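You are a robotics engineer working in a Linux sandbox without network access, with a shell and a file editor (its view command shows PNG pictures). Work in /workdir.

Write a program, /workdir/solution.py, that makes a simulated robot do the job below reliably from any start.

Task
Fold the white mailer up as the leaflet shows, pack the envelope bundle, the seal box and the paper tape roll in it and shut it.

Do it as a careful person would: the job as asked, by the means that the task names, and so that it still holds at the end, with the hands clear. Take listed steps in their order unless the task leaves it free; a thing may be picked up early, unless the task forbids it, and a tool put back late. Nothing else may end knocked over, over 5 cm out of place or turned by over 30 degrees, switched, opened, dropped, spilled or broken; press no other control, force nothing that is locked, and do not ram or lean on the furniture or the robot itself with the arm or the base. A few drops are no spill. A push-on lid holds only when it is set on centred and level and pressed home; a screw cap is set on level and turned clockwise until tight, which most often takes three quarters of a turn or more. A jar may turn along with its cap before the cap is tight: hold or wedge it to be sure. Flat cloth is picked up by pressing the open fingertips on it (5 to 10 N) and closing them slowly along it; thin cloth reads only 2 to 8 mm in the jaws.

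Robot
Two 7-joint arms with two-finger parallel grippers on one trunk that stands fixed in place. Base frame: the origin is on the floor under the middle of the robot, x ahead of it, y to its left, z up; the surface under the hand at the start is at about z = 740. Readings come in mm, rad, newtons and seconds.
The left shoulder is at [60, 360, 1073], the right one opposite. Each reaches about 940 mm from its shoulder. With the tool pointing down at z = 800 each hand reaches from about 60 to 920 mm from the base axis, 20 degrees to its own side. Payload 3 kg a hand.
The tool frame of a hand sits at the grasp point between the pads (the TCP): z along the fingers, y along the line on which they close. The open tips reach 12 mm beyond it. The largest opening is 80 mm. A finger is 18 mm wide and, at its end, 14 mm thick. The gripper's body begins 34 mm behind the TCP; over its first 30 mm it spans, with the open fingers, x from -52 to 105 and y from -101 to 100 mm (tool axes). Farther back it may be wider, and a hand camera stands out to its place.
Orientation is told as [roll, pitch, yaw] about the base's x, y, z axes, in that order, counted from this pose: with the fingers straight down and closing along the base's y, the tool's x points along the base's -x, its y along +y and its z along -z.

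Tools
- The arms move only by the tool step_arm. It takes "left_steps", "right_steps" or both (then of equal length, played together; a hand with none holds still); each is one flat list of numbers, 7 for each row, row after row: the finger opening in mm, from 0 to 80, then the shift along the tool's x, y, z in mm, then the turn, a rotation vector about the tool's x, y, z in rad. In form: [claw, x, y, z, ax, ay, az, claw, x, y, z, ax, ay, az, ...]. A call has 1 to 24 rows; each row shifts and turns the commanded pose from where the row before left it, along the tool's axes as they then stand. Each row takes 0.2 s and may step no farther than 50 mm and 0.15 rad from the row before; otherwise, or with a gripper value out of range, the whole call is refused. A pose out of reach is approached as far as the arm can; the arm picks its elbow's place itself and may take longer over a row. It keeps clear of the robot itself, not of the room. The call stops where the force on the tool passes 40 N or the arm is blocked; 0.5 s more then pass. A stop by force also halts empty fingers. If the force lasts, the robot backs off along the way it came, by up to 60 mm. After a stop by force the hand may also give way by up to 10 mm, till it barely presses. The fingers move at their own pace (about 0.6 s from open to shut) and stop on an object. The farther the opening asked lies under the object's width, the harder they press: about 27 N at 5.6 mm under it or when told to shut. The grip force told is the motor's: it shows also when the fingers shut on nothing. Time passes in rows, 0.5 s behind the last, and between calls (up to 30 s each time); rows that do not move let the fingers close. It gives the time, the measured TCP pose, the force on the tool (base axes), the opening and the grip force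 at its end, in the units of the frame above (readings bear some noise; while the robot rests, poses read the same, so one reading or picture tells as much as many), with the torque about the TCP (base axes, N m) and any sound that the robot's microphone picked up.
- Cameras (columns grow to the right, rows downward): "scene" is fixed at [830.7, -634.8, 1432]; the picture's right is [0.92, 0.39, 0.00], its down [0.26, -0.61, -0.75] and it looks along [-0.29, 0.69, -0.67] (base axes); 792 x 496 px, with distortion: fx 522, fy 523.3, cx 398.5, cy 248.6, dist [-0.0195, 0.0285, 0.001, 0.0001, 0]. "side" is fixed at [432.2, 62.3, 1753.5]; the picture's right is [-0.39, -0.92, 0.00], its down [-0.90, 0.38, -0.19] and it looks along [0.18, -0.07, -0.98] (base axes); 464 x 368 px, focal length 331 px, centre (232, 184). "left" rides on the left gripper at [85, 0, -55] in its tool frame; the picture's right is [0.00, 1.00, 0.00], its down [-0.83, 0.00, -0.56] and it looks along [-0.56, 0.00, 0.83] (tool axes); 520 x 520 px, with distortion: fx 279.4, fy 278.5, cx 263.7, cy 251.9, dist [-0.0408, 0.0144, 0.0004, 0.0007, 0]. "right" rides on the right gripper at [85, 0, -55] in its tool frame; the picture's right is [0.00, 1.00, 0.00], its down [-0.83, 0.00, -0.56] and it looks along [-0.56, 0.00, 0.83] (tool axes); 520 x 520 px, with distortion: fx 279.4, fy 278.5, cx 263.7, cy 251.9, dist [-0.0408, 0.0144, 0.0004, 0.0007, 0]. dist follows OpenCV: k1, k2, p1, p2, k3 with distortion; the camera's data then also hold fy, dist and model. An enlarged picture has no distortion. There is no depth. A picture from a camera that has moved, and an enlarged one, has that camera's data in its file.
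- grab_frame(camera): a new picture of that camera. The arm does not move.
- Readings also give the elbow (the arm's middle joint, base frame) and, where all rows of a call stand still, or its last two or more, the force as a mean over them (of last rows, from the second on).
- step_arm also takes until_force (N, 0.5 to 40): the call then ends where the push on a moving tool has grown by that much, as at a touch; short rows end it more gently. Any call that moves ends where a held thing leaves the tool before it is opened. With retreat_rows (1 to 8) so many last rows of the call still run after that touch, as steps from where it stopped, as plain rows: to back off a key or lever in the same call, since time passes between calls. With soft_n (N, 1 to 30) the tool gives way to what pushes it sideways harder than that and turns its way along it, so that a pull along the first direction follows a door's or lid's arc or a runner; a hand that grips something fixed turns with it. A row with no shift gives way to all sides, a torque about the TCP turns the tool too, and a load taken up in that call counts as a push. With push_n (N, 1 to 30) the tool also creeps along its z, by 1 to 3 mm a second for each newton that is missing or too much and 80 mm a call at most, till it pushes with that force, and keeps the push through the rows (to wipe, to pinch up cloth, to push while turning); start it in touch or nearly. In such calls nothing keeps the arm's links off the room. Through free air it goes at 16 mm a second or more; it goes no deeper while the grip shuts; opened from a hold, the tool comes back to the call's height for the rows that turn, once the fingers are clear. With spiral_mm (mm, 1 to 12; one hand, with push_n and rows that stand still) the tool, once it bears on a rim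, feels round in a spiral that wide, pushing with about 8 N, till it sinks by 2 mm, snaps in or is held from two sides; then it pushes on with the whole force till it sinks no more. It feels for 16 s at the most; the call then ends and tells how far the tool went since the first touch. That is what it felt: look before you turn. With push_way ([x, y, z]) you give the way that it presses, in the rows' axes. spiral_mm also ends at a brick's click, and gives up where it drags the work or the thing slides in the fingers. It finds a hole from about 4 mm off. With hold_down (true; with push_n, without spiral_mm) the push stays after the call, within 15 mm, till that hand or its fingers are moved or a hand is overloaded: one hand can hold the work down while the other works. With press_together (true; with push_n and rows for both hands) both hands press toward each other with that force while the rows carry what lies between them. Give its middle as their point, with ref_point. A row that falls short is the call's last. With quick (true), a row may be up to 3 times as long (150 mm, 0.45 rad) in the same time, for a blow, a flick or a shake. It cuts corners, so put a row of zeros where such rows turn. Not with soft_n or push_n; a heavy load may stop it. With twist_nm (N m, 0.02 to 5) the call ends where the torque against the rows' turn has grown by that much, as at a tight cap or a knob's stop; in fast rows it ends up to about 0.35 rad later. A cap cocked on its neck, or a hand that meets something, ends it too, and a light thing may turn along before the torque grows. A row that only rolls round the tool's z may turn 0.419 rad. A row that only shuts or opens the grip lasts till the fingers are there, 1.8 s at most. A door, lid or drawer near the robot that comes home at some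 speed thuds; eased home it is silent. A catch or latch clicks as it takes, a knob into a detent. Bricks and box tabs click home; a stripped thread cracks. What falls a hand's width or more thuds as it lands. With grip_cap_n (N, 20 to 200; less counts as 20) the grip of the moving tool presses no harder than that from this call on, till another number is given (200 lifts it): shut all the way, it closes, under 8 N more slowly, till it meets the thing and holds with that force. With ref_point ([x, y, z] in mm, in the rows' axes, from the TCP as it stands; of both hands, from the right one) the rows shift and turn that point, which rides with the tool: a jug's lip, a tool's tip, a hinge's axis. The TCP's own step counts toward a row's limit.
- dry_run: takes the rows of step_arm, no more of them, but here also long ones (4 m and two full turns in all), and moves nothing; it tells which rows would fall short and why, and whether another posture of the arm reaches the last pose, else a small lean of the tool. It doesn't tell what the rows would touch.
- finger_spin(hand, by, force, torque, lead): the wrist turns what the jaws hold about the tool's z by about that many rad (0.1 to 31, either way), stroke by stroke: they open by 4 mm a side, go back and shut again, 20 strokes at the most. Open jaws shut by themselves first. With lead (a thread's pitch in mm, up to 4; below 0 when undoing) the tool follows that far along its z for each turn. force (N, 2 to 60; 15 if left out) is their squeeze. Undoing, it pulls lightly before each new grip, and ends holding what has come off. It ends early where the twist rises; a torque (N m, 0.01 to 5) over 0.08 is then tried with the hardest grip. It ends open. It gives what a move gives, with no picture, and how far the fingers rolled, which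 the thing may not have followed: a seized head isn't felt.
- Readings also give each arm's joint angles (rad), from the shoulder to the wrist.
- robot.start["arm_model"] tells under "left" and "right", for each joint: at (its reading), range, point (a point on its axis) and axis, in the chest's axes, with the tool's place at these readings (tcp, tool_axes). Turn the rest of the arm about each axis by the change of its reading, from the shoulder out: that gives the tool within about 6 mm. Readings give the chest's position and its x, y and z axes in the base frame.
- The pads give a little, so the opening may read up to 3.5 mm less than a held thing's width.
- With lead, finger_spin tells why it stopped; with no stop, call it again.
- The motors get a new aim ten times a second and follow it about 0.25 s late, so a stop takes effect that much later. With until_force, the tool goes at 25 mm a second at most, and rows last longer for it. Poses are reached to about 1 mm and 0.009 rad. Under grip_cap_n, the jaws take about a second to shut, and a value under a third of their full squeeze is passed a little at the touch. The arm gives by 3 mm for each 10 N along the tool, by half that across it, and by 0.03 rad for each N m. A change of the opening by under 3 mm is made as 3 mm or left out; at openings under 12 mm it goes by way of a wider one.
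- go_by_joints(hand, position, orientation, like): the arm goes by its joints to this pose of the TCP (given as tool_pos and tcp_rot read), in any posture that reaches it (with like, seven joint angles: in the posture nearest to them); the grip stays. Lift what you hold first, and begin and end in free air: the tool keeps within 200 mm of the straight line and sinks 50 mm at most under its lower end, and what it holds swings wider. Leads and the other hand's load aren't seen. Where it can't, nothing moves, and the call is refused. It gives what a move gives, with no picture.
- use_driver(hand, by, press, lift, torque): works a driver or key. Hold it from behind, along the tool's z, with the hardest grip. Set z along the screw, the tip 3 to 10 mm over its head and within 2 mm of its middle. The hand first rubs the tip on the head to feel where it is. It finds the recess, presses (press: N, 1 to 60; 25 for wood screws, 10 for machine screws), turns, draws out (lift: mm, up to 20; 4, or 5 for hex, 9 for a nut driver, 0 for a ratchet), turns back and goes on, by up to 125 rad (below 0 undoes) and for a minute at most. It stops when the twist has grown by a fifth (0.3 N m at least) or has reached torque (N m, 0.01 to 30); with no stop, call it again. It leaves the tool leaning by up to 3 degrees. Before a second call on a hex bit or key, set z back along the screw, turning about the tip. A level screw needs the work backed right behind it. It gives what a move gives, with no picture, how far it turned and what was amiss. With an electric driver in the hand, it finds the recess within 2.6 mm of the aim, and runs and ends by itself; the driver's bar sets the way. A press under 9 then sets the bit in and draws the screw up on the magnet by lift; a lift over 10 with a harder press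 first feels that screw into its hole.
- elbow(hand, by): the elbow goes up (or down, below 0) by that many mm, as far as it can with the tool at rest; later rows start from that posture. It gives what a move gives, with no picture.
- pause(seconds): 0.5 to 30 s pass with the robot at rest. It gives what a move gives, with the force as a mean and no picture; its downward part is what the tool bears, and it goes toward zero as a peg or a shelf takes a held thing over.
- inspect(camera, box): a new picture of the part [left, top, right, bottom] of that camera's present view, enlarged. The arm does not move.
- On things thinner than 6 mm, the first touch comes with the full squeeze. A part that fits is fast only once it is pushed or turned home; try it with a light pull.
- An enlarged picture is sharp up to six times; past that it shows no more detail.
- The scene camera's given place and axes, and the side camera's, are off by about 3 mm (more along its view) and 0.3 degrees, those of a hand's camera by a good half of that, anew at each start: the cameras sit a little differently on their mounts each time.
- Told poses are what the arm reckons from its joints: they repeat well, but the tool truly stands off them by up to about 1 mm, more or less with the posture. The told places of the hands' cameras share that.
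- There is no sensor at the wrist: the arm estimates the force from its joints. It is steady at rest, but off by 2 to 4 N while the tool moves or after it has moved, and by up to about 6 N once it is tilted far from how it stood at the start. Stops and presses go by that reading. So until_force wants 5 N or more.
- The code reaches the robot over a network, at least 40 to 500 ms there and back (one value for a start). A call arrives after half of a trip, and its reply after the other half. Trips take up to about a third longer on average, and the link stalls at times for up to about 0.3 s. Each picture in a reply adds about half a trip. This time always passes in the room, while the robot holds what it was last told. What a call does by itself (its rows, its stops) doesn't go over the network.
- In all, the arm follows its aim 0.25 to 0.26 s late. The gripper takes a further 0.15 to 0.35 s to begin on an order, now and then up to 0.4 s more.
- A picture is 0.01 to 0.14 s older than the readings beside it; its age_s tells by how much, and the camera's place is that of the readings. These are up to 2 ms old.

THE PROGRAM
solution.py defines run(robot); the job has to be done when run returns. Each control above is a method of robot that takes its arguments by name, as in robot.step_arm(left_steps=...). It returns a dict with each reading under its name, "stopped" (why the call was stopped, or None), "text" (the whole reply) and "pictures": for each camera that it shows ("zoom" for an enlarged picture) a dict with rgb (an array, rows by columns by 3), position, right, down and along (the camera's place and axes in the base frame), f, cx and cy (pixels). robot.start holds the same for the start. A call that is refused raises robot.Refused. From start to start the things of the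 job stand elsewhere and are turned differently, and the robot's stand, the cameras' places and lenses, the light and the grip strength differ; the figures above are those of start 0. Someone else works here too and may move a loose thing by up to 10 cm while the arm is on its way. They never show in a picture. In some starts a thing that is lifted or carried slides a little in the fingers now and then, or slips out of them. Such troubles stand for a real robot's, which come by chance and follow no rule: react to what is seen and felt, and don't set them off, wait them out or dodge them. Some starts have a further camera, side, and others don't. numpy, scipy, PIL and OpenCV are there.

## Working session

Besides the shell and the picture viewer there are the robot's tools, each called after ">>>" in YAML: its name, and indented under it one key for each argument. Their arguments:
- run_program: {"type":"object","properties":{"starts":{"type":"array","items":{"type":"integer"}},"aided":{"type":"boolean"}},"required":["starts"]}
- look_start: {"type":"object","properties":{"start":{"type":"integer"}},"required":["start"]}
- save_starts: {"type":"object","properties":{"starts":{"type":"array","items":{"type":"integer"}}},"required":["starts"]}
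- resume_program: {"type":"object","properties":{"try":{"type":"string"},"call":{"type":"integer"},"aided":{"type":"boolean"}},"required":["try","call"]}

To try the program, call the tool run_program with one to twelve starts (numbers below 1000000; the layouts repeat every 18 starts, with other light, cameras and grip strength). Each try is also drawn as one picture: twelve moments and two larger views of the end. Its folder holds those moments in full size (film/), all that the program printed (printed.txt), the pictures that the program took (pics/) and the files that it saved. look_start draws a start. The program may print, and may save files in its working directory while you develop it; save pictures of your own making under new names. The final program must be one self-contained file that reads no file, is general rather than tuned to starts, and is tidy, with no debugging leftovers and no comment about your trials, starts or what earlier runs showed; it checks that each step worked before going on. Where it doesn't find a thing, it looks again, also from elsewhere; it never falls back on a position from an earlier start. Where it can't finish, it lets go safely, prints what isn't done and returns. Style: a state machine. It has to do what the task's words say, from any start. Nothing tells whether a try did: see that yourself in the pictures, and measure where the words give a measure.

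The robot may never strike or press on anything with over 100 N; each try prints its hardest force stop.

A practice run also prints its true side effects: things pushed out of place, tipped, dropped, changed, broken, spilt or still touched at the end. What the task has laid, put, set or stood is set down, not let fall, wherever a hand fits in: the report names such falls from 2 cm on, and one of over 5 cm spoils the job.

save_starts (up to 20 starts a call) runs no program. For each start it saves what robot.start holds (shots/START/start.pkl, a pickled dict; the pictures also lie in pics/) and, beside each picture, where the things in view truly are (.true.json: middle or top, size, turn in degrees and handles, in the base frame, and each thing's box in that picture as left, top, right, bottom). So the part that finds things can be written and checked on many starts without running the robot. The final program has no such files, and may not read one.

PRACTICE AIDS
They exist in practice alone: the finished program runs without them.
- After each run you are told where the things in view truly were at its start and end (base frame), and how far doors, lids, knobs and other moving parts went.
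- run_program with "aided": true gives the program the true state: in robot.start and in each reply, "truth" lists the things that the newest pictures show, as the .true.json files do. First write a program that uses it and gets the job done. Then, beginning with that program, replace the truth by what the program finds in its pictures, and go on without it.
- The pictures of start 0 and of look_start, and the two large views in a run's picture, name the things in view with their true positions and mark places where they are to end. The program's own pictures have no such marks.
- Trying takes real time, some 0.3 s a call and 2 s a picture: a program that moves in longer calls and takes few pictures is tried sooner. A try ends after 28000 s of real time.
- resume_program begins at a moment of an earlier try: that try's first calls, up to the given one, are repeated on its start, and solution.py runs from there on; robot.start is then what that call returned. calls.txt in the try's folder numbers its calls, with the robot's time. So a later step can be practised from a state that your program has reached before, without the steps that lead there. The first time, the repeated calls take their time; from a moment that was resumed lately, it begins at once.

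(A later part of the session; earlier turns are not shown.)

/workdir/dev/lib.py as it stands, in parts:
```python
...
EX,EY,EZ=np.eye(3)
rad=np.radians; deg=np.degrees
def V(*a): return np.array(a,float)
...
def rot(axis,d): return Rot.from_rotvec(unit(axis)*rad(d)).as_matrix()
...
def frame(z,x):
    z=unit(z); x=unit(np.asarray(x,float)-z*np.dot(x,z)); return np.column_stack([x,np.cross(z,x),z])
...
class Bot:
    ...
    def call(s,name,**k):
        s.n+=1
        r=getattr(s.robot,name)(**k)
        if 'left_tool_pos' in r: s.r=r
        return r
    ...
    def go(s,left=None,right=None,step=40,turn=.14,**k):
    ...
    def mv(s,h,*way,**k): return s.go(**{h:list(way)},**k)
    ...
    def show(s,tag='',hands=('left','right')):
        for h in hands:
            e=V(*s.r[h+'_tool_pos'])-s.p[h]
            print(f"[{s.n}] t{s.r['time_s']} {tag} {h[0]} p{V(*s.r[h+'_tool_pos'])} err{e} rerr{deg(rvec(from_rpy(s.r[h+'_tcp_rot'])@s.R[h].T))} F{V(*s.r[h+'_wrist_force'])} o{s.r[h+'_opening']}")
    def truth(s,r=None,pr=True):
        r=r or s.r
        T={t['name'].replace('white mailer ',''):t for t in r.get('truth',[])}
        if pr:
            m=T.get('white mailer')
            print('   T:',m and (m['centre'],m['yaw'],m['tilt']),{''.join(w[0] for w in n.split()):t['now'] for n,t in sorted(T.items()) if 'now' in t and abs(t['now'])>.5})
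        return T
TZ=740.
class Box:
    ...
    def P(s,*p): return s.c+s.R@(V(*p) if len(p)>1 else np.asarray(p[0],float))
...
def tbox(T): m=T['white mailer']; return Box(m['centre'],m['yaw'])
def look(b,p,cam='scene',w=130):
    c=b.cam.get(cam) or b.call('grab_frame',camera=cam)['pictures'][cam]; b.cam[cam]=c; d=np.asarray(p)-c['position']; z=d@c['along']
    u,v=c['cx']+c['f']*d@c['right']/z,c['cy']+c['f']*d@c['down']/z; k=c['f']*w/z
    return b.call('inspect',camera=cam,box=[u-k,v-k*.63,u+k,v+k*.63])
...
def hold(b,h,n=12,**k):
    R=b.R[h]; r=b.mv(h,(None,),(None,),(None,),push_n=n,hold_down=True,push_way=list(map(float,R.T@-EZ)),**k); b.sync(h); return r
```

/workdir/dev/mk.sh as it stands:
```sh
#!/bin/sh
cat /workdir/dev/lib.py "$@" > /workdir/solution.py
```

>>> resume_program:
  try: "013_start5"
  call: 22
  aided: true

```text
start 5: the program ran to its end; ended at 72 s after 12 calls; force stops 2, the hardest at 48 N; side effects: post box is still touched; post box front is still touched; picture: runs/014_start5/film.png
truly, at the start (base frame, mm): white mailer middle [645.0, -19.0, 741.0], turned -175.0 degrees; envelope bundle middle [509.0, 253.0, 748.0], turned 90.0 degrees; white mailer inside top [645.0, -23.0, 743.0], turned -175.0 degrees; seal box middle [735.0, 184.0, 748.0], turned -41.0 degrees; paper tape roll middle [490.0, -314.0, 748.0], turned -21.0 degrees; white mailer right lid wing middle [566.0, -192.0, 741.0], turned to 0.0 degrees (shut 90.0, open 0.0); white mailer front wall middle [637.0, 63.0, 741.0], turned to 0.0 degrees (shut 90.0, open 0.0); white mailer right back ear middle [551.0, -110.0, 741.0], turned to 0.0 degrees (shut 90.0, open 0.0); white mailer left front ear middle [739.0, 72.0, 741.0],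 turned to -0.0 degrees (shut 90.0, open 0.0); white mailer right front ear middle [535.0, 52.0, 741.0], turned to -0.0 degrees (shut 90.0, open 0.0); white mailer right inner wall middle [462.0, -37.0, 741.0], turned to -0.0 degrees (shut 90.0, open 0.0); white mailer right wall top middle [496.0, -33.0, 741.0], turned to -0.0 degrees (shut 90.0, open 0.0); white mailer lid middle [661.0, -183.0, 741.0], turned to -0.0 degrees (shut 90.0, open 0.0); white mailer tuck flap middle [668.0, -260.0, 741.0], turned to -0.0 degrees (shut 90.0, open 0.0); gusset envelope left flap middle [600.0, -380.0, 741.0], turned to -0.0 degrees (shut 90.0, open 0.0); white mailer right outer wall middle [531.0, -30.0, 741.0], turned to -0.0 degrees (shut 90.0, open 0.0)
truly, at the end (base frame, mm): white mailer middle [653.0, -26.0, 741.0], turned -176.0 degrees; envelope bundle middle [509.0, 253.0, 748.0], turned 90.0 degrees; white mailer inside top [654.0, -30.0, 743.0], turned -176.0 degrees; seal box middle [735.0, 184.0, 748.0], turned -41.0 degrees; paper tape roll middle [490.0, -314.0, 748.0], turned -21.0 degrees; white mailer front wall middle [651.0, 2.0, 763.0], turned to 137.3 degrees (shut 90.0, open 0.0); white mailer back wall middle [659.0, -109.0, 741.0], turned to 0.0 degrees (shut 90.0, open 0.0); white mailer right front ear middle [549.0, -3.0, 764.0], turned to -6.8 degrees (shut 90.0, open 0.0); white mailer left front ear middle [753.0, 12.0, 764.0], turned to -6.8 degrees (shut 90.0, open 0.0); white mailer right back ear middle [557.0, -115.0, 742.0], turned to 0.1 degrees (shut 90.0, open 0.0); white mailer right outer wall middle [539.0, -35.0, 742.0], turned to 0.0 degrees (shut 90.0, open 0.0); white mailer left back ear middle [761.0, -101.0, 742.0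], turned to 0.0 degrees (shut 90.0, open 0.0); white mailer left outer wall middle [768.0, -18.0, 742.0], turned to 0.1 degrees (shut 90.0, open 0.0); white mailer lid middle [665.0, -191.0, 742.0], turned to -0.0 degrees (shut 90.0, open 0.0); white mailer right wall top middle [504.0, -37.0, 742.0], turned to -0.0 degrees (shut 90.0, open 0.0); white mailer left wall top middle [803.0, -16.0, 742.0], turned to -0.0 degrees (shut 90.0, open 0.0)
truly, parts that move: white mailer right lid wing turns from 90 (shut) to 0 (open) degrees: 0 at the start, 0 to 0 on the way, 0 at the end; white mailer front wall turns from 90 (shut) to 0 (open) degrees: 0 at the start, 0 to 141.7 on the way, 137.3 at the end; white mailer right back ear turns from 90 (shut) to 0 (open) degrees: 0 at the start, 0 to 0.1 on the way, 0.1 at the end; white mailer left front ear turns from 90 (shut) to 0 (open) degrees: -0 at the start, -12.1 to -0 on the way, -6.8 at the end; white mailer right front ear turns from 90 (shut) to 0 (open) degrees: -0 at the start, -12.1 to -0 on the way, -6.8 at the end; white mailer right inner wall turns from 90 (shut) to 0 (open) degrees: -0 at the start, -0 to -0 on the way, -0 at the end; white mailer right wall top turns from 90 (shut) to 0 (open) degrees: -0 at the start, -0 to -0 on the way, -0 at the end; white mailer lid turns from 90 (shut) to 0 (open) degrees: -0 at the start, -0 to -0 on the way, -0 at the end
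```

```bash
cd /workdir; dev/L | cut -c1-200
```

```text
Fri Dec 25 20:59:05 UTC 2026
/workdir/runs/014_start5
   T: ([650.0, -24.0, 741.0], -175.0, 0) {'fw': 85.8}
   T: ([650.0, -24.0, 741.0], -175.0, 0) {'fw': 80.1}
   T: ([650.0, -24.0, 741.0], -175.0, 0) {'fw': 72.2}
   T: ([650.0, -24.0, 741.0], -175.0, 0) {'fw': 67.1}
   T: ([650.0, -23.0, 741.0], -175.0, 0) {'fw': 67.0}
[6] t51.3 a150 l p[647.2   9.2 774.7] err[-0.   1.4 11.7] rerr[-0.2  0.1  0.2] F[-9.4  3.5 25.5] o40.4
[6] t51.3 a150 r p[651.5 -49.3 757.1] err[-0.1  0.4  0. ] rerr[ 0.1 -0.1 -0. ] F[ 2.  -7.4 17.5] o80.0
   T: ([650.0, -23.0, 741.0], -175.0, 0) {'fw': 141.7, 'lfe': -12.1, 'rfe': -12.1}
   T: ([650.0, -23.0, 741.0], -175.0, 0) {'fw': 74.4, 'lfe': -5.2, 'rfe': -5.2}
  STOP stopped in row 12 (left hand): the force on the tool passed its limit at 40 N (the readings are from after the
[8] t57.0 a170 l p[648.9  10.1 776.5] err[0. 0. 0.] rerr[0. 0. 0.] F[-2.4 -0.4  5.8] o40.0
[8] t57.0 a170 r p[653.  -50.2 757.3] err[ 1.4 -0.5  0.2] rerr[0.2 0.1 0. ] F[-1.1 -2.8  3.6] o80.0
   T: ([652.0, -25.0, 741.0], -176.0, 0) {'fw': 136.4, 'lfe': -4.8, 'rfe': -4.8}
  STOP stopped in row 2 (left hand): the force on the tool passed its limit at 48 N (the readings are from after the 
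   T: ([653.0, -26.0, 741.0], -176.0, 0) {'fw': 137.3, 'lfe': -6.8, 'rfe': -6.8}
   T: ([653.0, -26.0, 741.0], -176.0, 0) {'fw': 137.3, 'lfe': -6.8, 'rfe': -6.8}
   T: ([653.0, -26.0, 741.0], -176.0, 0) {'fw': 137.3, 'lfe': -6.8, 'rfe': -6.8}
   T: ([653.0, -26.0, 741.0], -176.0, 0) {'fw': 137.3, 'lfe': -6.8, 'rfe': -6.8}
```

```bash
cd /workdir; cat > dev/e7.py <<'E'
def run(robot):
    b=Bot(robot); B=tbox(b.truth(b.call('grab_frame',camera='scene')))
    def at(a,rho=48):
        R=B.R@rot(EX,np.interp(a,[0,45,100,140],[0,0,30,45]))@frame(-EZ,-EY)
        tip=B.P(0,-51.5-rho*np.cos(rad(a))-1.2*np.sin(rad(a)),1.2+rho*np.sin(rad(a)))
        return tip-R@V(-9,0,11.5),R
    for a,w in ((132,0),(132,0),(132,15)):
        b.mv('left',*[at(x) for x in np.arange(72,a+1,10)]); b.show(f'a{a}',['left']); b.truth()
        if w: b.call('pause',seconds=w); b.truth()
        b.mv('left',*[at(x) for x in np.arange(a,51,-10)]); b.truth()
    b.call('pause',seconds=6); b.truth()
E
dev/mk.sh dev/e7.py
```

```text
(no output)
```

>>> resume_program:
  try: "013_start5"
  call: 22
  aided: true

```text
start 5: the program ran to its end; ended at 78 s after 9 calls; force stops 0; side effects: post box is still touched; picture: runs/015_start5/film.png
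truly, at the start (base frame, mm): white mailer middle [645.0, -19.0, 741.0], turned -175.0 degrees; envelope bundle middle [509.0, 253.0, 748.0], turned 90.0 degrees; white mailer inside top [645.0, -23.0, 743.0], turned -175.0 degrees; seal box middle [735.0, 184.0, 748.0], turned -41.0 degrees; paper tape roll middle [490.0, -314.0, 748.0], turned -21.0 degrees; white mailer right lid wing middle [566.0, -192.0, 741.0], turned to 0.0 degrees (shut 90.0, open 0.0); white mailer front wall middle [637.0, 63.0, 741.0], turned to 0.0 degrees (shut 90.0, open 0.0); white mailer right back ear middle [551.0, -110.0, 741.0], turned to 0.0 degrees (shut 90.0, open 0.0); white mailer left front ear middle [739.0, 72.0, 741.0], turned to -0.0 degrees (shut 90.0, open 0.0); white mailer right front ear middle [535.0, 52.0, 741.0], turned to -0.0 degrees (shut 90.0, open 0.0); white mailer right inner wall middle [462.0, -37.0, 741.0], turned to -0.0 degrees (shut 90.0, open 0.0); white mailer right wall top middle [496.0, -33.0, 741.0], turned to -0.0 degrees (shut 90.0, open 0.0); white mailer lid middle [661.0, -183.0, 741.0], turned to -0.0 degrees (shut 90.0, open 0.0); white mailer tuck flap middle [668.0, -260.0, 741.0], turned to -0.0 degrees (shut 90.0, open 0.0); gusset envelope left flap middle [600.0, -380.0, 741.0], turned to -0.0 degrees (shut 90.0, open 0.0); white mailer right outer wall middle [531.0, -30.0, 741.0], turned to -0.0 degrees (shut 90.0, open 0.0)
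truly, at the end (base frame, mm): white mailer middle [650.0, -23.0, 741.0], turned -175.0 degrees; envelope bundle middle [509.0, 253.0, 748.0], turned 90.0 degrees; white mailer inside top [650.0, -27.0, 743.0], turned -175.0 degrees; paper tape roll middle [490.0, -314.0, 748.0], turned -21.0 degrees; white mailer front wall middle [645.0, 34.0, 772.0], turned to 79.2 degrees (shut 90.0, open 0.0); white mailer back wall middle [657.0, -106.0, 742.0], turned to 0.1 degrees (shut 90.0, open 0.0); white mailer right front ear middle [543.0, 26.0, 771.0], turned to -0.1 degrees (shut 90.0, open 0.0); white mailer left front ear middle [747.0, 42.0, 771.0], turned to -0.1 degrees (shut 90.0, open 0.0); white mailer right back ear middle [554.0, -113.0, 742.0], turned to 0.1 degrees (shut 90.0, open 0.0); white mailer left back ear middle [759.0, -96.0, 742.0], turned to 0.1 degrees (shut 90.0, open 0.0); white mailer right outer wall middle [535.0, -32.0, 742.0], turned to 0.1 degrees (shut 90.0, open 0.0); white mailer left outer wall middle [764.0, -14.0, 742.0], turned to 0.1 degrees (shut 90.0, open 0.0); white mailer lid middle [663.0, -187.0, 742.0], turned to -0.1 degrees (shut 90.0, open 0.0); white mailer right wall top middle [500.0, -35.0, 742.0], turned to -0.0 degrees (shut 90.0, open 0.0); white mailer left wall top middle [799.0, -11.0, 742.0], turned to -0.0 degrees (shut 90.0, open 0.0); white mailer right lid wing middle [568.0, -194.0, 742.0], turned to 0.0 degrees (shut 90.0, open 0.0)
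truly, parts that move: white mailer right lid wing turns from 90 (shut) to 0 (open) degrees: 0 at the start, 0 to 0 on the way, 0 at the end; white mailer front wall turns from 90 (shut) to 0 (open) degrees: 0 at the start, 0 to 133.7 on the way, 79.2 at the end; white mailer right back ear turns from 90 (shut) to 0 (open) degrees: 0 at the start, 0 to 0.1 on the way, 0.1 at the end; white mailer left front ear turns from 90 (shut) to 0 (open) degrees: -0 at the start, -0.1 to -0 on the way, -0.1 at the end; white mailer right front ear turns from 90 (shut) to 0 (open) degrees: -0 at the start, -0.1 to -0 on the way, -0.1 at the end; white mailer right inner wall turns from 90 (shut) to 0 (open) degrees: -0 at the start, -0 to -0 on the way, -0 at the end; white mailer right wall top turns from 90 (shut) to 0 (open) degrees: -0 at the start, -0 to -0 on the way, -0 at the end; white mailer lid turns from 90 (shut) to 0 (open) degrees: -0 at the start, -0.1 to -0 on the way, -0.1 at the end
```

```bash
cd /workdir; dev/L | cut -c1-200
```

```text
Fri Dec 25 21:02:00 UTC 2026
/workdir/runs/015_start5
   T: ([650.0, -24.0, 741.0], -175.0, 0) {'fw': 85.8}
[2] t43.7 a132 l p[646.6  10.9 780.5] err[-0.4  0.4  1.1] rerr[0.1 0.1 0.2] F[-2.3  0.4  1.7] o40.0
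   T: ([650.0, -24.0, 741.0], -175.0, 0) {'fw': 133.7}
   T: ([650.0, -23.0, 741.0], -175.0, 0) {'fw': 70.7}
[4] t48.4 a132 l p[647.3  11.9 781. ] err[0.3 1.4 1.6] rerr[0.2 0.2 0. ] F[-1.7 -0.4  0.9] o40.0
   T: ([650.0, -23.0, 741.0], -175.0, 0) {'fw': 132.5}
   T: ([650.0, -23.0, 741.0], -175.0, 0) {'fw': 72.9}
[6] t53.0 a132 l p[646.9  11.2 781. ] err[-0.1  0.7  1.6] rerr[-0.1 -0.1  0.2] F[-1.4  0.4  3.1] o40.0
   T: ([650.0, -23.0, 741.0], -175.0, 0) {'fw': 133.0}
   T: ([650.0, -23.0, 741.0], -175.0, 0) {'fw': 133.5}
   T: ([650.0, -23.0, 741.0], -175.0, 0) {'fw': 79.2}
   T: ([650.0, -23.0, 741.0], -175.0, 0) {'fw': 79.2}
```

```bash
cd /workdir; sed -i 's/for a,w in ((132,0),(132,0),(132,15))/for a,w in ((132,30),(132,30))/; s/b.call(.pause.,seconds=6); b.truth()//' dev/e7.py; dev/mk.sh dev/e7.py
```

```text
(no output)
```

>>> resume_program:
  try: "013_start5"
  call: 22
  aided: true

```text
start 5: the program ran to its end; ended at 112 s after 7 calls; force stops 0; side effects: post box is still touched; picture: runs/016_start5/film.png
truly, at the start (base frame, mm): white mailer middle [645.0, -19.0, 741.0], turned -175.0 degrees; envelope bundle middle [509.0, 253.0, 748.0], turned 90.0 degrees; white mailer inside top [645.0, -23.0, 743.0], turned -175.0 degrees; seal box middle [735.0, 184.0, 748.0], turned -41.0 degrees; paper tape roll middle [490.0, -314.0, 748.0], turned -21.0 degrees; white mailer right lid wing middle [566.0, -192.0, 741.0], turned to 0.0 degrees (shut 90.0, open 0.0); white mailer front wall middle [637.0, 63.0, 741.0], turned to 0.0 degrees (shut 90.0, open 0.0); white mailer right back ear middle [551.0, -110.0, 741.0], turned to 0.0 degrees (shut 90.0, open 0.0); white mailer left front ear middle [739.0, 72.0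, 741.0], turned to -0.0 degrees (shut 90.0, open 0.0); white mailer right front ear middle [535.0, 52.0, 741.0], turned to -0.0 degrees (shut 90.0, open 0.0); white mailer right inner wall middle [462.0, -37.0, 741.0], turned to -0.0 degrees (shut 90.0, open 0.0); white mailer right wall top middle [496.0, -33.0, 741.0], turned to -0.0 degrees (shut 90.0, open 0.0); white mailer lid middle [661.0, -183.0, 741.0], turned to -0.0 degrees (shut 90.0, open 0.0); white mailer tuck flap middle [668.0, -260.0, 741.0], turned to -0.0 degrees (shut 90.0, open 0.0); gusset envelope left flap middle [600.0, -380.0, 741.0], turned to -0.0 degrees (shut 90.0, open 0.0); white mailer right outer wall middle [531.0, -30.0, 741.0], turned to -0.0 degrees (shut 90.0, open 0.0)
truly, at the end (base frame, mm): white mailer middle [650.0, -23.0, 741.0], turned -175.0 degrees; envelope bundle middle [509.0, 253.0, 748.0], turned 90.0 degrees; white mailer inside top [650.0, -27.0, 743.0], turned -175.0 degrees; paper tape roll middle [490.0, -314.0, 748.0], turned -21.0 degrees; white mailer front wall middle [645.0, 34.0, 772.0], turned to 79.7 degrees (shut 90.0, open 0.0); white mailer back wall middle [656.0, -105.0, 742.0], turned to 0.1 degrees (shut 90.0, open 0.0); white mailer right front ear middle [543.0, 26.0, 771.0], turned to -0.3 degrees (shut 90.0, open 0.0); white mailer left front ear middle [747.0, 43.0, 771.0], turned to -0.2 degrees (shut 90.0, open 0.0); white mailer right back ear middle [554.0, -112.0, 742.0], turned to 0.1 degrees (shut 90.0, open 0.0); white mailer left back ear middle [758.0, -95.0, 742.0], turned to 0.1 degrees (shut 90.0, open 0.0); white mailer right outer wall middle [535.0, -32.0, 742.0], turned to 0.1 degrees (shut 90.0, open 0.0); white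 mailer left outer wall middle [764.0, -13.0, 742.0], turned to 0.1 degrees (shut 90.0, open 0.0); white mailer lid middle [663.0, -186.0, 742.0], turned to -0.1 degrees (shut 90.0, open 0.0); white mailer right wall top middle [500.0, -35.0, 742.0], turned to -0.1 degrees (shut 90.0, open 0.0); white mailer left wall top middle [799.0, -10.0, 742.0], turned to -0.0 degrees (shut 90.0, open 0.0); white mailer right lid wing middle [568.0, -194.0, 742.0], turned to 0.0 degrees (shut 90.0, open 0.0)
truly, parts that move: white mailer right lid wing turns from 90 (shut) to 0 (open) degrees: 0 at the start, 0 to 0 on the way, 0 at the end; white mailer front wall turns from 90 (shut) to 0 (open) degrees: 0 at the start, 0 to 134.3 on the way, 79.7 at the end; white mailer right back ear turns from 90 (shut) to 0 (open) degrees: 0 at the start, 0 to 0.1 on the way, 0.1 at the end; white mailer left front ear turns from 90 (shut) to 0 (open) degrees: -0 at the start, -0.3 to -0 on the way, -0.2 at the end; white mailer right front ear turns from 90 (shut) to 0 (open) degrees: -0 at the start, -0.3 to -0 on the way, -0.3 at the end; white mailer right inner wall turns from 90 (shut) to 0 (open) degrees: -0 at the start, -0 to -0 on the way, -0 at the end; white mailer right wall top turns from 90 (shut) to 0 (open) degrees: -0 at the start, -0.1 to -0 on the way, -0.1 at the end; white mailer lid turns from 90 (shut) to 0 (open) degrees: -0 at the start, -0.1 to -0 on the way, -0.1 at the end
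```

```bash
cd /workdir; dev/L | cut -c1-200
```

```text
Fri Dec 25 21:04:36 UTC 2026
/workdir/runs/016_start5
   T: ([650.0, -24.0, 741.0], -175.0, 0) {'fw': 85.8}
[2] t43.7 a132 l p[646.5  11.5 780.8] err[-0.5  1.   1.4] rerr[-0.   0.2  0. ] F[-1.8  0.5  1.6] o40.0
   T: ([650.0, -24.0, 741.0], -175.0, 0) {'fw': 132.8}
   T: ([650.0, -23.0, 741.0], -175.0, 0) {'fw': 134.3}
   T: ([650.0, -23.0, 741.0], -175.0, 0) {'fw': 79.7}
[5] t79.0 a132 l p[646.6  11.2 780.4] err[-0.4  0.7  1. ] rerr[0.1 0.3 0. ] F[-0.2  0.7  0.3] o40.0
   T: ([650.0, -23.0, 741.0], -175.0, 0) {'fw': 133.6}
   T: ([650.0, -23.0, 741.0], -175.0, 0) {'fw': 134.2}
   T: ([650.0, -23.0, 741.0], -175.0, 0) {'fw': 79.7}
```

```bash
cd /workdir
cat > dev/e8.py <<'E'
def run(robot):
    b=Bot(robot); B=tbox(b.truth())
    R=B.R@frame(-EZ,-EY)
    b.go(right=[(B.P(240,-25,150),R,0)],left=[(B.P(0,0,150),R,80),(B.P(0,0,19),)])
    b.mv('left',(B.P(0,0,5),),until_force=5); b.show('touch',['left']); z=b.p['left'][2]-TZ
    b.truth(b.call('grab_frame',camera='side'))
    for (c,yaw,st,dz) in (((578,-100),-90,4,1),((558,-100),-93,10,1),((588,-100),-90,10,1),((568,-100),-90,20,2)):
        B=Box(c,yaw)
        b.mv('left',(B.P(0,0,z-dz),)); 
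        b.mv('left',(B.P(0,0,z-dz),B.R@frame(-EZ,-EY)),step=st); b.show(f'drag {c} {st}',['left']); b.truth()
    B=tbox(b.truth()); R=B.R@frame(-EZ,-EY)
    b.mv('left',(B.P(0,0,25),),(B.P(-70,-10,25),R),(B.P(-70,-10,18),)); hold(b,'left',15)
    # side chain
    b.mv('right',(B.P(236,-25,60),R),(B.P(236,-25,17),)); b.mv('right',(B.P(236,-25,5),),until_force=6); b.show('touch')
    z0=b.p['right'][2]-TZ+.5
    def at(a,d): return (B.P(83.3+(131.2-d)*np.cos(rad(a))+13.5,-25,z0+(131.2-d)*np.sin(rad(a))),)
    b.mv('right',at(0,5),step=3); b.show('in',['right']); b.truth()
    last=0
    for a in (6,15,30,45):
        b.mv('right',*[at(x,5) for x in np.arange(last,a+1,3)]); b.show(f'a{a}',['right']); b.truth(); last=a
    look(b,B.P(120,0,30),w=200)
    b.mv('right',at(40,-25)); b.truth()
    # lid chain
    b.mv('right',(b.p['right']+60*EZ,),(B.P(30,287,150),B.R@frame(-EZ,-EY),40),(B.P(30,287,z0+6),))
    b.mv('right',(B.P(30,287,5),),until_force=6); b.show('touch'); z0=b.p['right'][2]-TZ+.5
    b.truth(look(b,B.P(0,150,30),w=200))
    def at(a,d): return (B.P(30,51.5+(219.5-d)*np.cos(rad(a))+9,z0+(219.5-d)*np.sin(rad(a))),)
    b.mv('right',at(0,5),step=3); b.show('in',['right']); b.truth()
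    last=0
    for a in (4,10,20,30,40):
        b.mv('right',*[at(x,5) for x in np.arange(last,a+1,2)]); b.show(f'a{a}',['right']); b.truth(); last=a
    look(b,B.P(0,150,30),w=200)
    b.mv('right',at(40,-25)); b.truth()
E
dev/mk.sh dev/e8.py
```

```text
(no output)
```

>>> run_program:
  starts: [2]
  aided: true

```text
start 2: the program ran to its end; ended at 51 s after 33 calls; force stops 0; side effects: post box is still touched; post box left side is still touched; picture: runs/017_start2/film.png
truly, at the start (base frame, mm): white mailer middle [558.0, -100.0, 741.0], turned -93.0 degrees; envelope bundle middle [657.0, 190.0, 748.0], turned -80.0 degrees; white mailer inside top [562.0, -101.0, 743.0], turned -93.0 degrees; seal box middle [758.0, 138.0, 748.0], turned 129.0 degrees; paper tape roll middle [695.0, -286.0, 748.0], turned 103.0 degrees; white mailer right wall top middle [549.0, -250.0, 741.0], turned to -0.0 degrees (shut 90.0, open 0.0); white mailer right outer wall middle [551.0, -215.0, 741.0], turned to -0.0 degrees (shut 90.0, open 0.0); white mailer right inner wall middle [547.0, -284.0, 741.0], turned to -0.0 degrees (shut 90.0, open 0.0); white mailer right front ear middle [471.0, -198.0, 741.0], turned to -0.0 degrees (shut 90.0, open 0.0); white mailer right back ear middle [634.0, -208.0, 741.0], turned to 0.0 degrees (shut 90.0, open 0.0); white mailer front wall middle [476.0, -96.0, 741.0], turned to 0.0 degrees (shut 90.0, open 0.0); white mailer left inner wall middle [569.0, 83.0, 741.0], turned to -0.0 degrees (shut 90.0, open 0.0); white mailer back wall middle [641.0, -105.0, 741.0], turned to -0.0 degrees (shut 90.0, open 0.0); white mailer right lid wing middle [717.0, -205.0, 741.0], turned to 0.0 degrees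 (shut 90.0, open 0.0); white mailer left wall top middle [567.0, 49.0, 741.0], turned to -0.0 degrees (shut 90.0, open 0.0); white mailer left back ear middle [646.0, -3.0, 741.0], turned to 0.0 degrees (shut 90.0, open 0.0)
truly, at the end (base frame, mm): white mailer middle [562.0, -103.0, 741.0], turned -93.0 degrees; envelope bundle middle [657.0, 190.0, 748.0], turned -80.0 degrees; white mailer inside top [566.0, -103.0, 743.0], turned -93.0 degrees; seal box middle [758.0, 138.0, 748.0], turned 129.0 degrees; paper tape roll middle [695.0, -286.0, 748.0], turned 103.0 degrees; white mailer left outer wall middle [567.0, 12.0, 741.0], turned to -0.0 degrees (shut 90.0, open 0.0); white mailer left front ear middle [485.0, 3.0, 742.0], turned to 0.2 degrees (shut 90.0, open 0.0); white mailer left wall top middle [569.0, 47.0, 741.0], turned to 0.2 degrees (shut 90.0, open 0.0); white mailer left back ear middle [648.0, -4.0, 742.0], turned to 0.1 degrees (shut 90.0, open 0.0); white mailer front wall middle [479.0, -99.0, 742.0], turned to 0.3 degrees (shut 90.0, open 0.0); white mailer left inner wall middle [570.0, 80.0, 742.0], turned to -0.0 degrees (shut 90.0, open 0.0); white mailer back wall middle [645.0, -107.0, 741.0], turned to 0.0 degrees (shut 90.0, open 0.0); white mailer left lid wing middle [730.0, -16.0, 742.0], turned to 0.2 degrees (shut 90.0, open 0.0); white mailer right outer wall middle [557.0, -218.0, 745.0], turned to 5.8 degrees (shut 90.0, open 0.0); white mailer right front ear middle [476.0, -202.0, 742.0], turned to 0.1 degrees (shut 90.0, open 0.0); white mailer lid middle [726.0, -111.0, 742.0], turned to -0.0 degrees (shut 90.0, open 0.0)
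truly, parts that move: white mailer right wall top turns from 90 (shut) to 0 (open) degrees: -0 at the start, -0 to 18.1 on the way, 1.9 at the end; white mailer right outer wall turns from 90 (shut) to 0 (open) degrees: -0 at the start, -0 to 28.3 on the way, 5.8 at the end; white mailer right inner wall turns from 90 (shut) to 0 (open) degrees: -0 at the start, -1.5 to 14.2 on the way, -1.5 at the end; white mailer right front ear turns from 90 (shut) to 0 (open) degrees: -0 at the start, -0 to 0.1 on the way, 0.1 at the end; white mailer right back ear turns from 90 (shut) to 0 (open) degrees: 0 at the start, 0 to 0.1 on the way, 0.1 at the end; white mailer front wall turns from 90 (shut) to 0 (open) degrees: 0 at the start, 0 to 0.3 on the way, 0.3 at the end; white mailer left inner wall turns from 90 (shut) to 0 (open) degrees: -0 at the start, -0 to -0 on the way, -0 at the end; white mailer back wall turns from 90 (shut) to 0 (open) degrees: -0 at the start, -0 to -0 on the way, 0 at the end
```

```bash
cd /workdir; dev/L | cut -c1-200
```

```text
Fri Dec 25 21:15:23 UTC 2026
/workdir/runs/017_start2
   T: ([558.0, -100.0, 741.0], -93.0, 0) {}
  STOP stopped in row 1 (left hand): the force on the tool changed by as much as was asked; the commanded pose now li
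[2] t5.0 touch l p[ 558.3 -100.3  755.1] err[0. 0. 0.] rerr[0. 0. 0.] F[-0.3  0.4  0. ] o80.1
   T: ([558.0, -101.0, 741.0], -93.0, 0) {}
[5] t7.8 drag (578, -100) 4 l p[577.7 -99.6 755.1] err[-0.3  0.4  1. ] rerr[ 0.  -0.2 -0. ] F[0.6 0.7 1.1] o80.1
   T: ([560.0, -101.0, 741.0], -93.0, 0) {}
[7] t10.0 drag (558, -100) 10 l p[557.7 -99.4 755.2] err[-0.3  0.6  1.1] rerr[-0.  -0.1  0.1] F[-0.2 -0.7  1.4] o79.8
   T: ([554.0, -102.0, 741.0], -93.0, 0) {}
[9] t12.3 drag (588, -100) 10 l p[588.1 -99.4 755. ] err[0.1 0.6 0.9] rerr[ 0.  -0.1 -0. ] F[1.  0.5 1.6] o80.1
   T: ([564.0, -103.0, 741.0], -93.0, 0) {}
[11] t14.5 drag (568, -100) 20 l p[ 567.3 -100.1  755.1] err[-0.7 -0.1  2. ] rerr[ 0.  -0.1 -0. ] F[1.9 0.1 4. ] o79.8
   T: ([560.0, -103.0, 741.0], -93.0, 0) {}
   T: ([560.0, -103.0, 741.0], -93.0, 0) {}
  STOP stopped in row 1 (right hand): the force on the tool changed by as much as was asked; the commanded pose now l
[15] t21.0 touch l p[553.9 -32.9 754.8] err[ 0.3 -0.2  0.1] rerr[-0.  -0.1 -0. ] F[-2.9  3.2 13.6] o80.1
[15] t21.0 touch r p[ 521.4 -336.6  751.6] err[0. 0. 0.] rerr[0. 0. 0.] F[-1.  -0.8  3.3] o0.0
[16] t22.9 in r p[ 524.5 -327.7  751.9] err[ 1.1 -3.3 -0.2] rerr[-0.2 -0.1 -0.2] F[ -0.4 -11.2  -0.8] o0.0
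   T: ([562.0, -103.0, 741.0], -93.0, 0) {}
[17] t24.4 a6 r p[ 524.4 -326.4  766. ] err[ 1.  -2.7  0.7] rerr[-0.2 -0.2 -0.2] F[ 0.9 -8.4  0.1] o0.0
   T: ([562.0, -103.0, 741.0], -93.0, 0) {'riw': 5.5, 'row': 0.8, 'rwt': 5.6}
[18] t26.1 a15 r p[ 524.6 -321.7  785. ] err[ 1.  -1.6  0.2] rerr[-0.1 -0.2 -0.2] F[-0.5 -4.8  0.6] o0.0
   T: ([562.0, -103.0, 741.0], -93.0, 0) {'riw': 10.9, 'row': 4.0, 'rwt': 11.3}
[19] t28.2 a30 r p[ 525.1 -308.1  815.5] err[ 0.9 -0.6  0.3] rerr[-0.1 -0.2 -0.1] F[ 1.2 -2.8 -0.1] o0.0
   T: ([562.0, -103.0, 741.0], -93.0, 0) {'riw': 13.6, 'row': 16.0, 'rwt': 14.5}
[20] t30.3 a45 r p[ 526.  -287.8  841. ] err[ 0.7 -0.3 -0.3] rerr[-0.1 -0.1  0.1] F[-0.4 -0.8  0. ] o0.0
   T: ([562.0, -103.0, 741.0], -93.0, 0) {'riw': 14.2, 'row': 28.3, 'rwt': 18.1}
   T: ([562.0, -103.0, 741.0], -93.0, 0) {'riw': -1.5, 'row': 5.8, 'rwt': 1.9}
[24] t36.8 touch l p[554.7 -32.3 754.9] err[1.1 0.4 0.2] rerr[-0.  -0.1 -0. ] F[-3.1  4.  16.2] o80.1
[24] t36.8 touch r p[ 839.8 -151.1  878.3] err[ -5.2  -3.1 133.3] rerr[-0.  -0.2 -0.1] F[ 0.6  0.4 -1. ] o40.0
   T: ([562.0, -103.0, 741.0], -93.0, 0) {}
[26] t39.3 in r p[ 827.3 -151.3  877.5] err[ -5.8  -3.9 132. ] rerr[-0.  -0.1  0. ] F[ 1.  -0.9 -0.9] o40.0
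   T: ([562.0, -103.0, 741.0], -93.0, 0) {}
[27] t40.8 a4 r p[ 827.  -151.1  892.7] err[ -5.5  -3.8 132.2] rerr[-0.  -0.1  0. ] F[ 0.  -0.5 -0.2] o40.0
   T: ([562.0, -103.0, 741.0], -93.0, 0) {'row': 5.8}
[28] t42.5 a10 r p[ 824.3 -151.   915.6] err[ -5.5  -3.8 132.9] rerr[-0.  -0.2  0. ] F[-0.4  0.2  0. ] o40.0
   T: ([562.0, -103.0, 741.0], -93.0, 0) {'row': 5.8}
[29] t44.6 a20 r p[ 813.8 -150.3  951.8] err[ -6.3  -3.6 132.9] rerr[-0.  -0.2  0. ] F[-0.3  1.  -1.2] o40.0
   T: ([562.0, -103.0, 741.0], -93.0, 0) {'row': 5.8}
[30] t46.7 a30 r p[ 798.8 -149.   984.8] err[ -5.6  -3.2 132. ] rerr[-0.  -0.1 -0.1] F[ 1.4  0.6 -0.6] o40.0
   T: ([562.0, -103.0, 741.0], -93.0, 0) {'row': 5.8}
[31] t48.8 a40 r p[ 776.9 -148.4 1016.4] err[ -6.   -3.7 133. ] rerr[-0.  -0.2 -0.1] F[ 2.2  0.1 -1.3] o40.0
   T: ([562.0, -103.0, 741.0], -93.0, 0) {'row': 5.8}
   T: ([562.0, -103.0, 741.0], -93.0, 0) {'row': 5.8}
```

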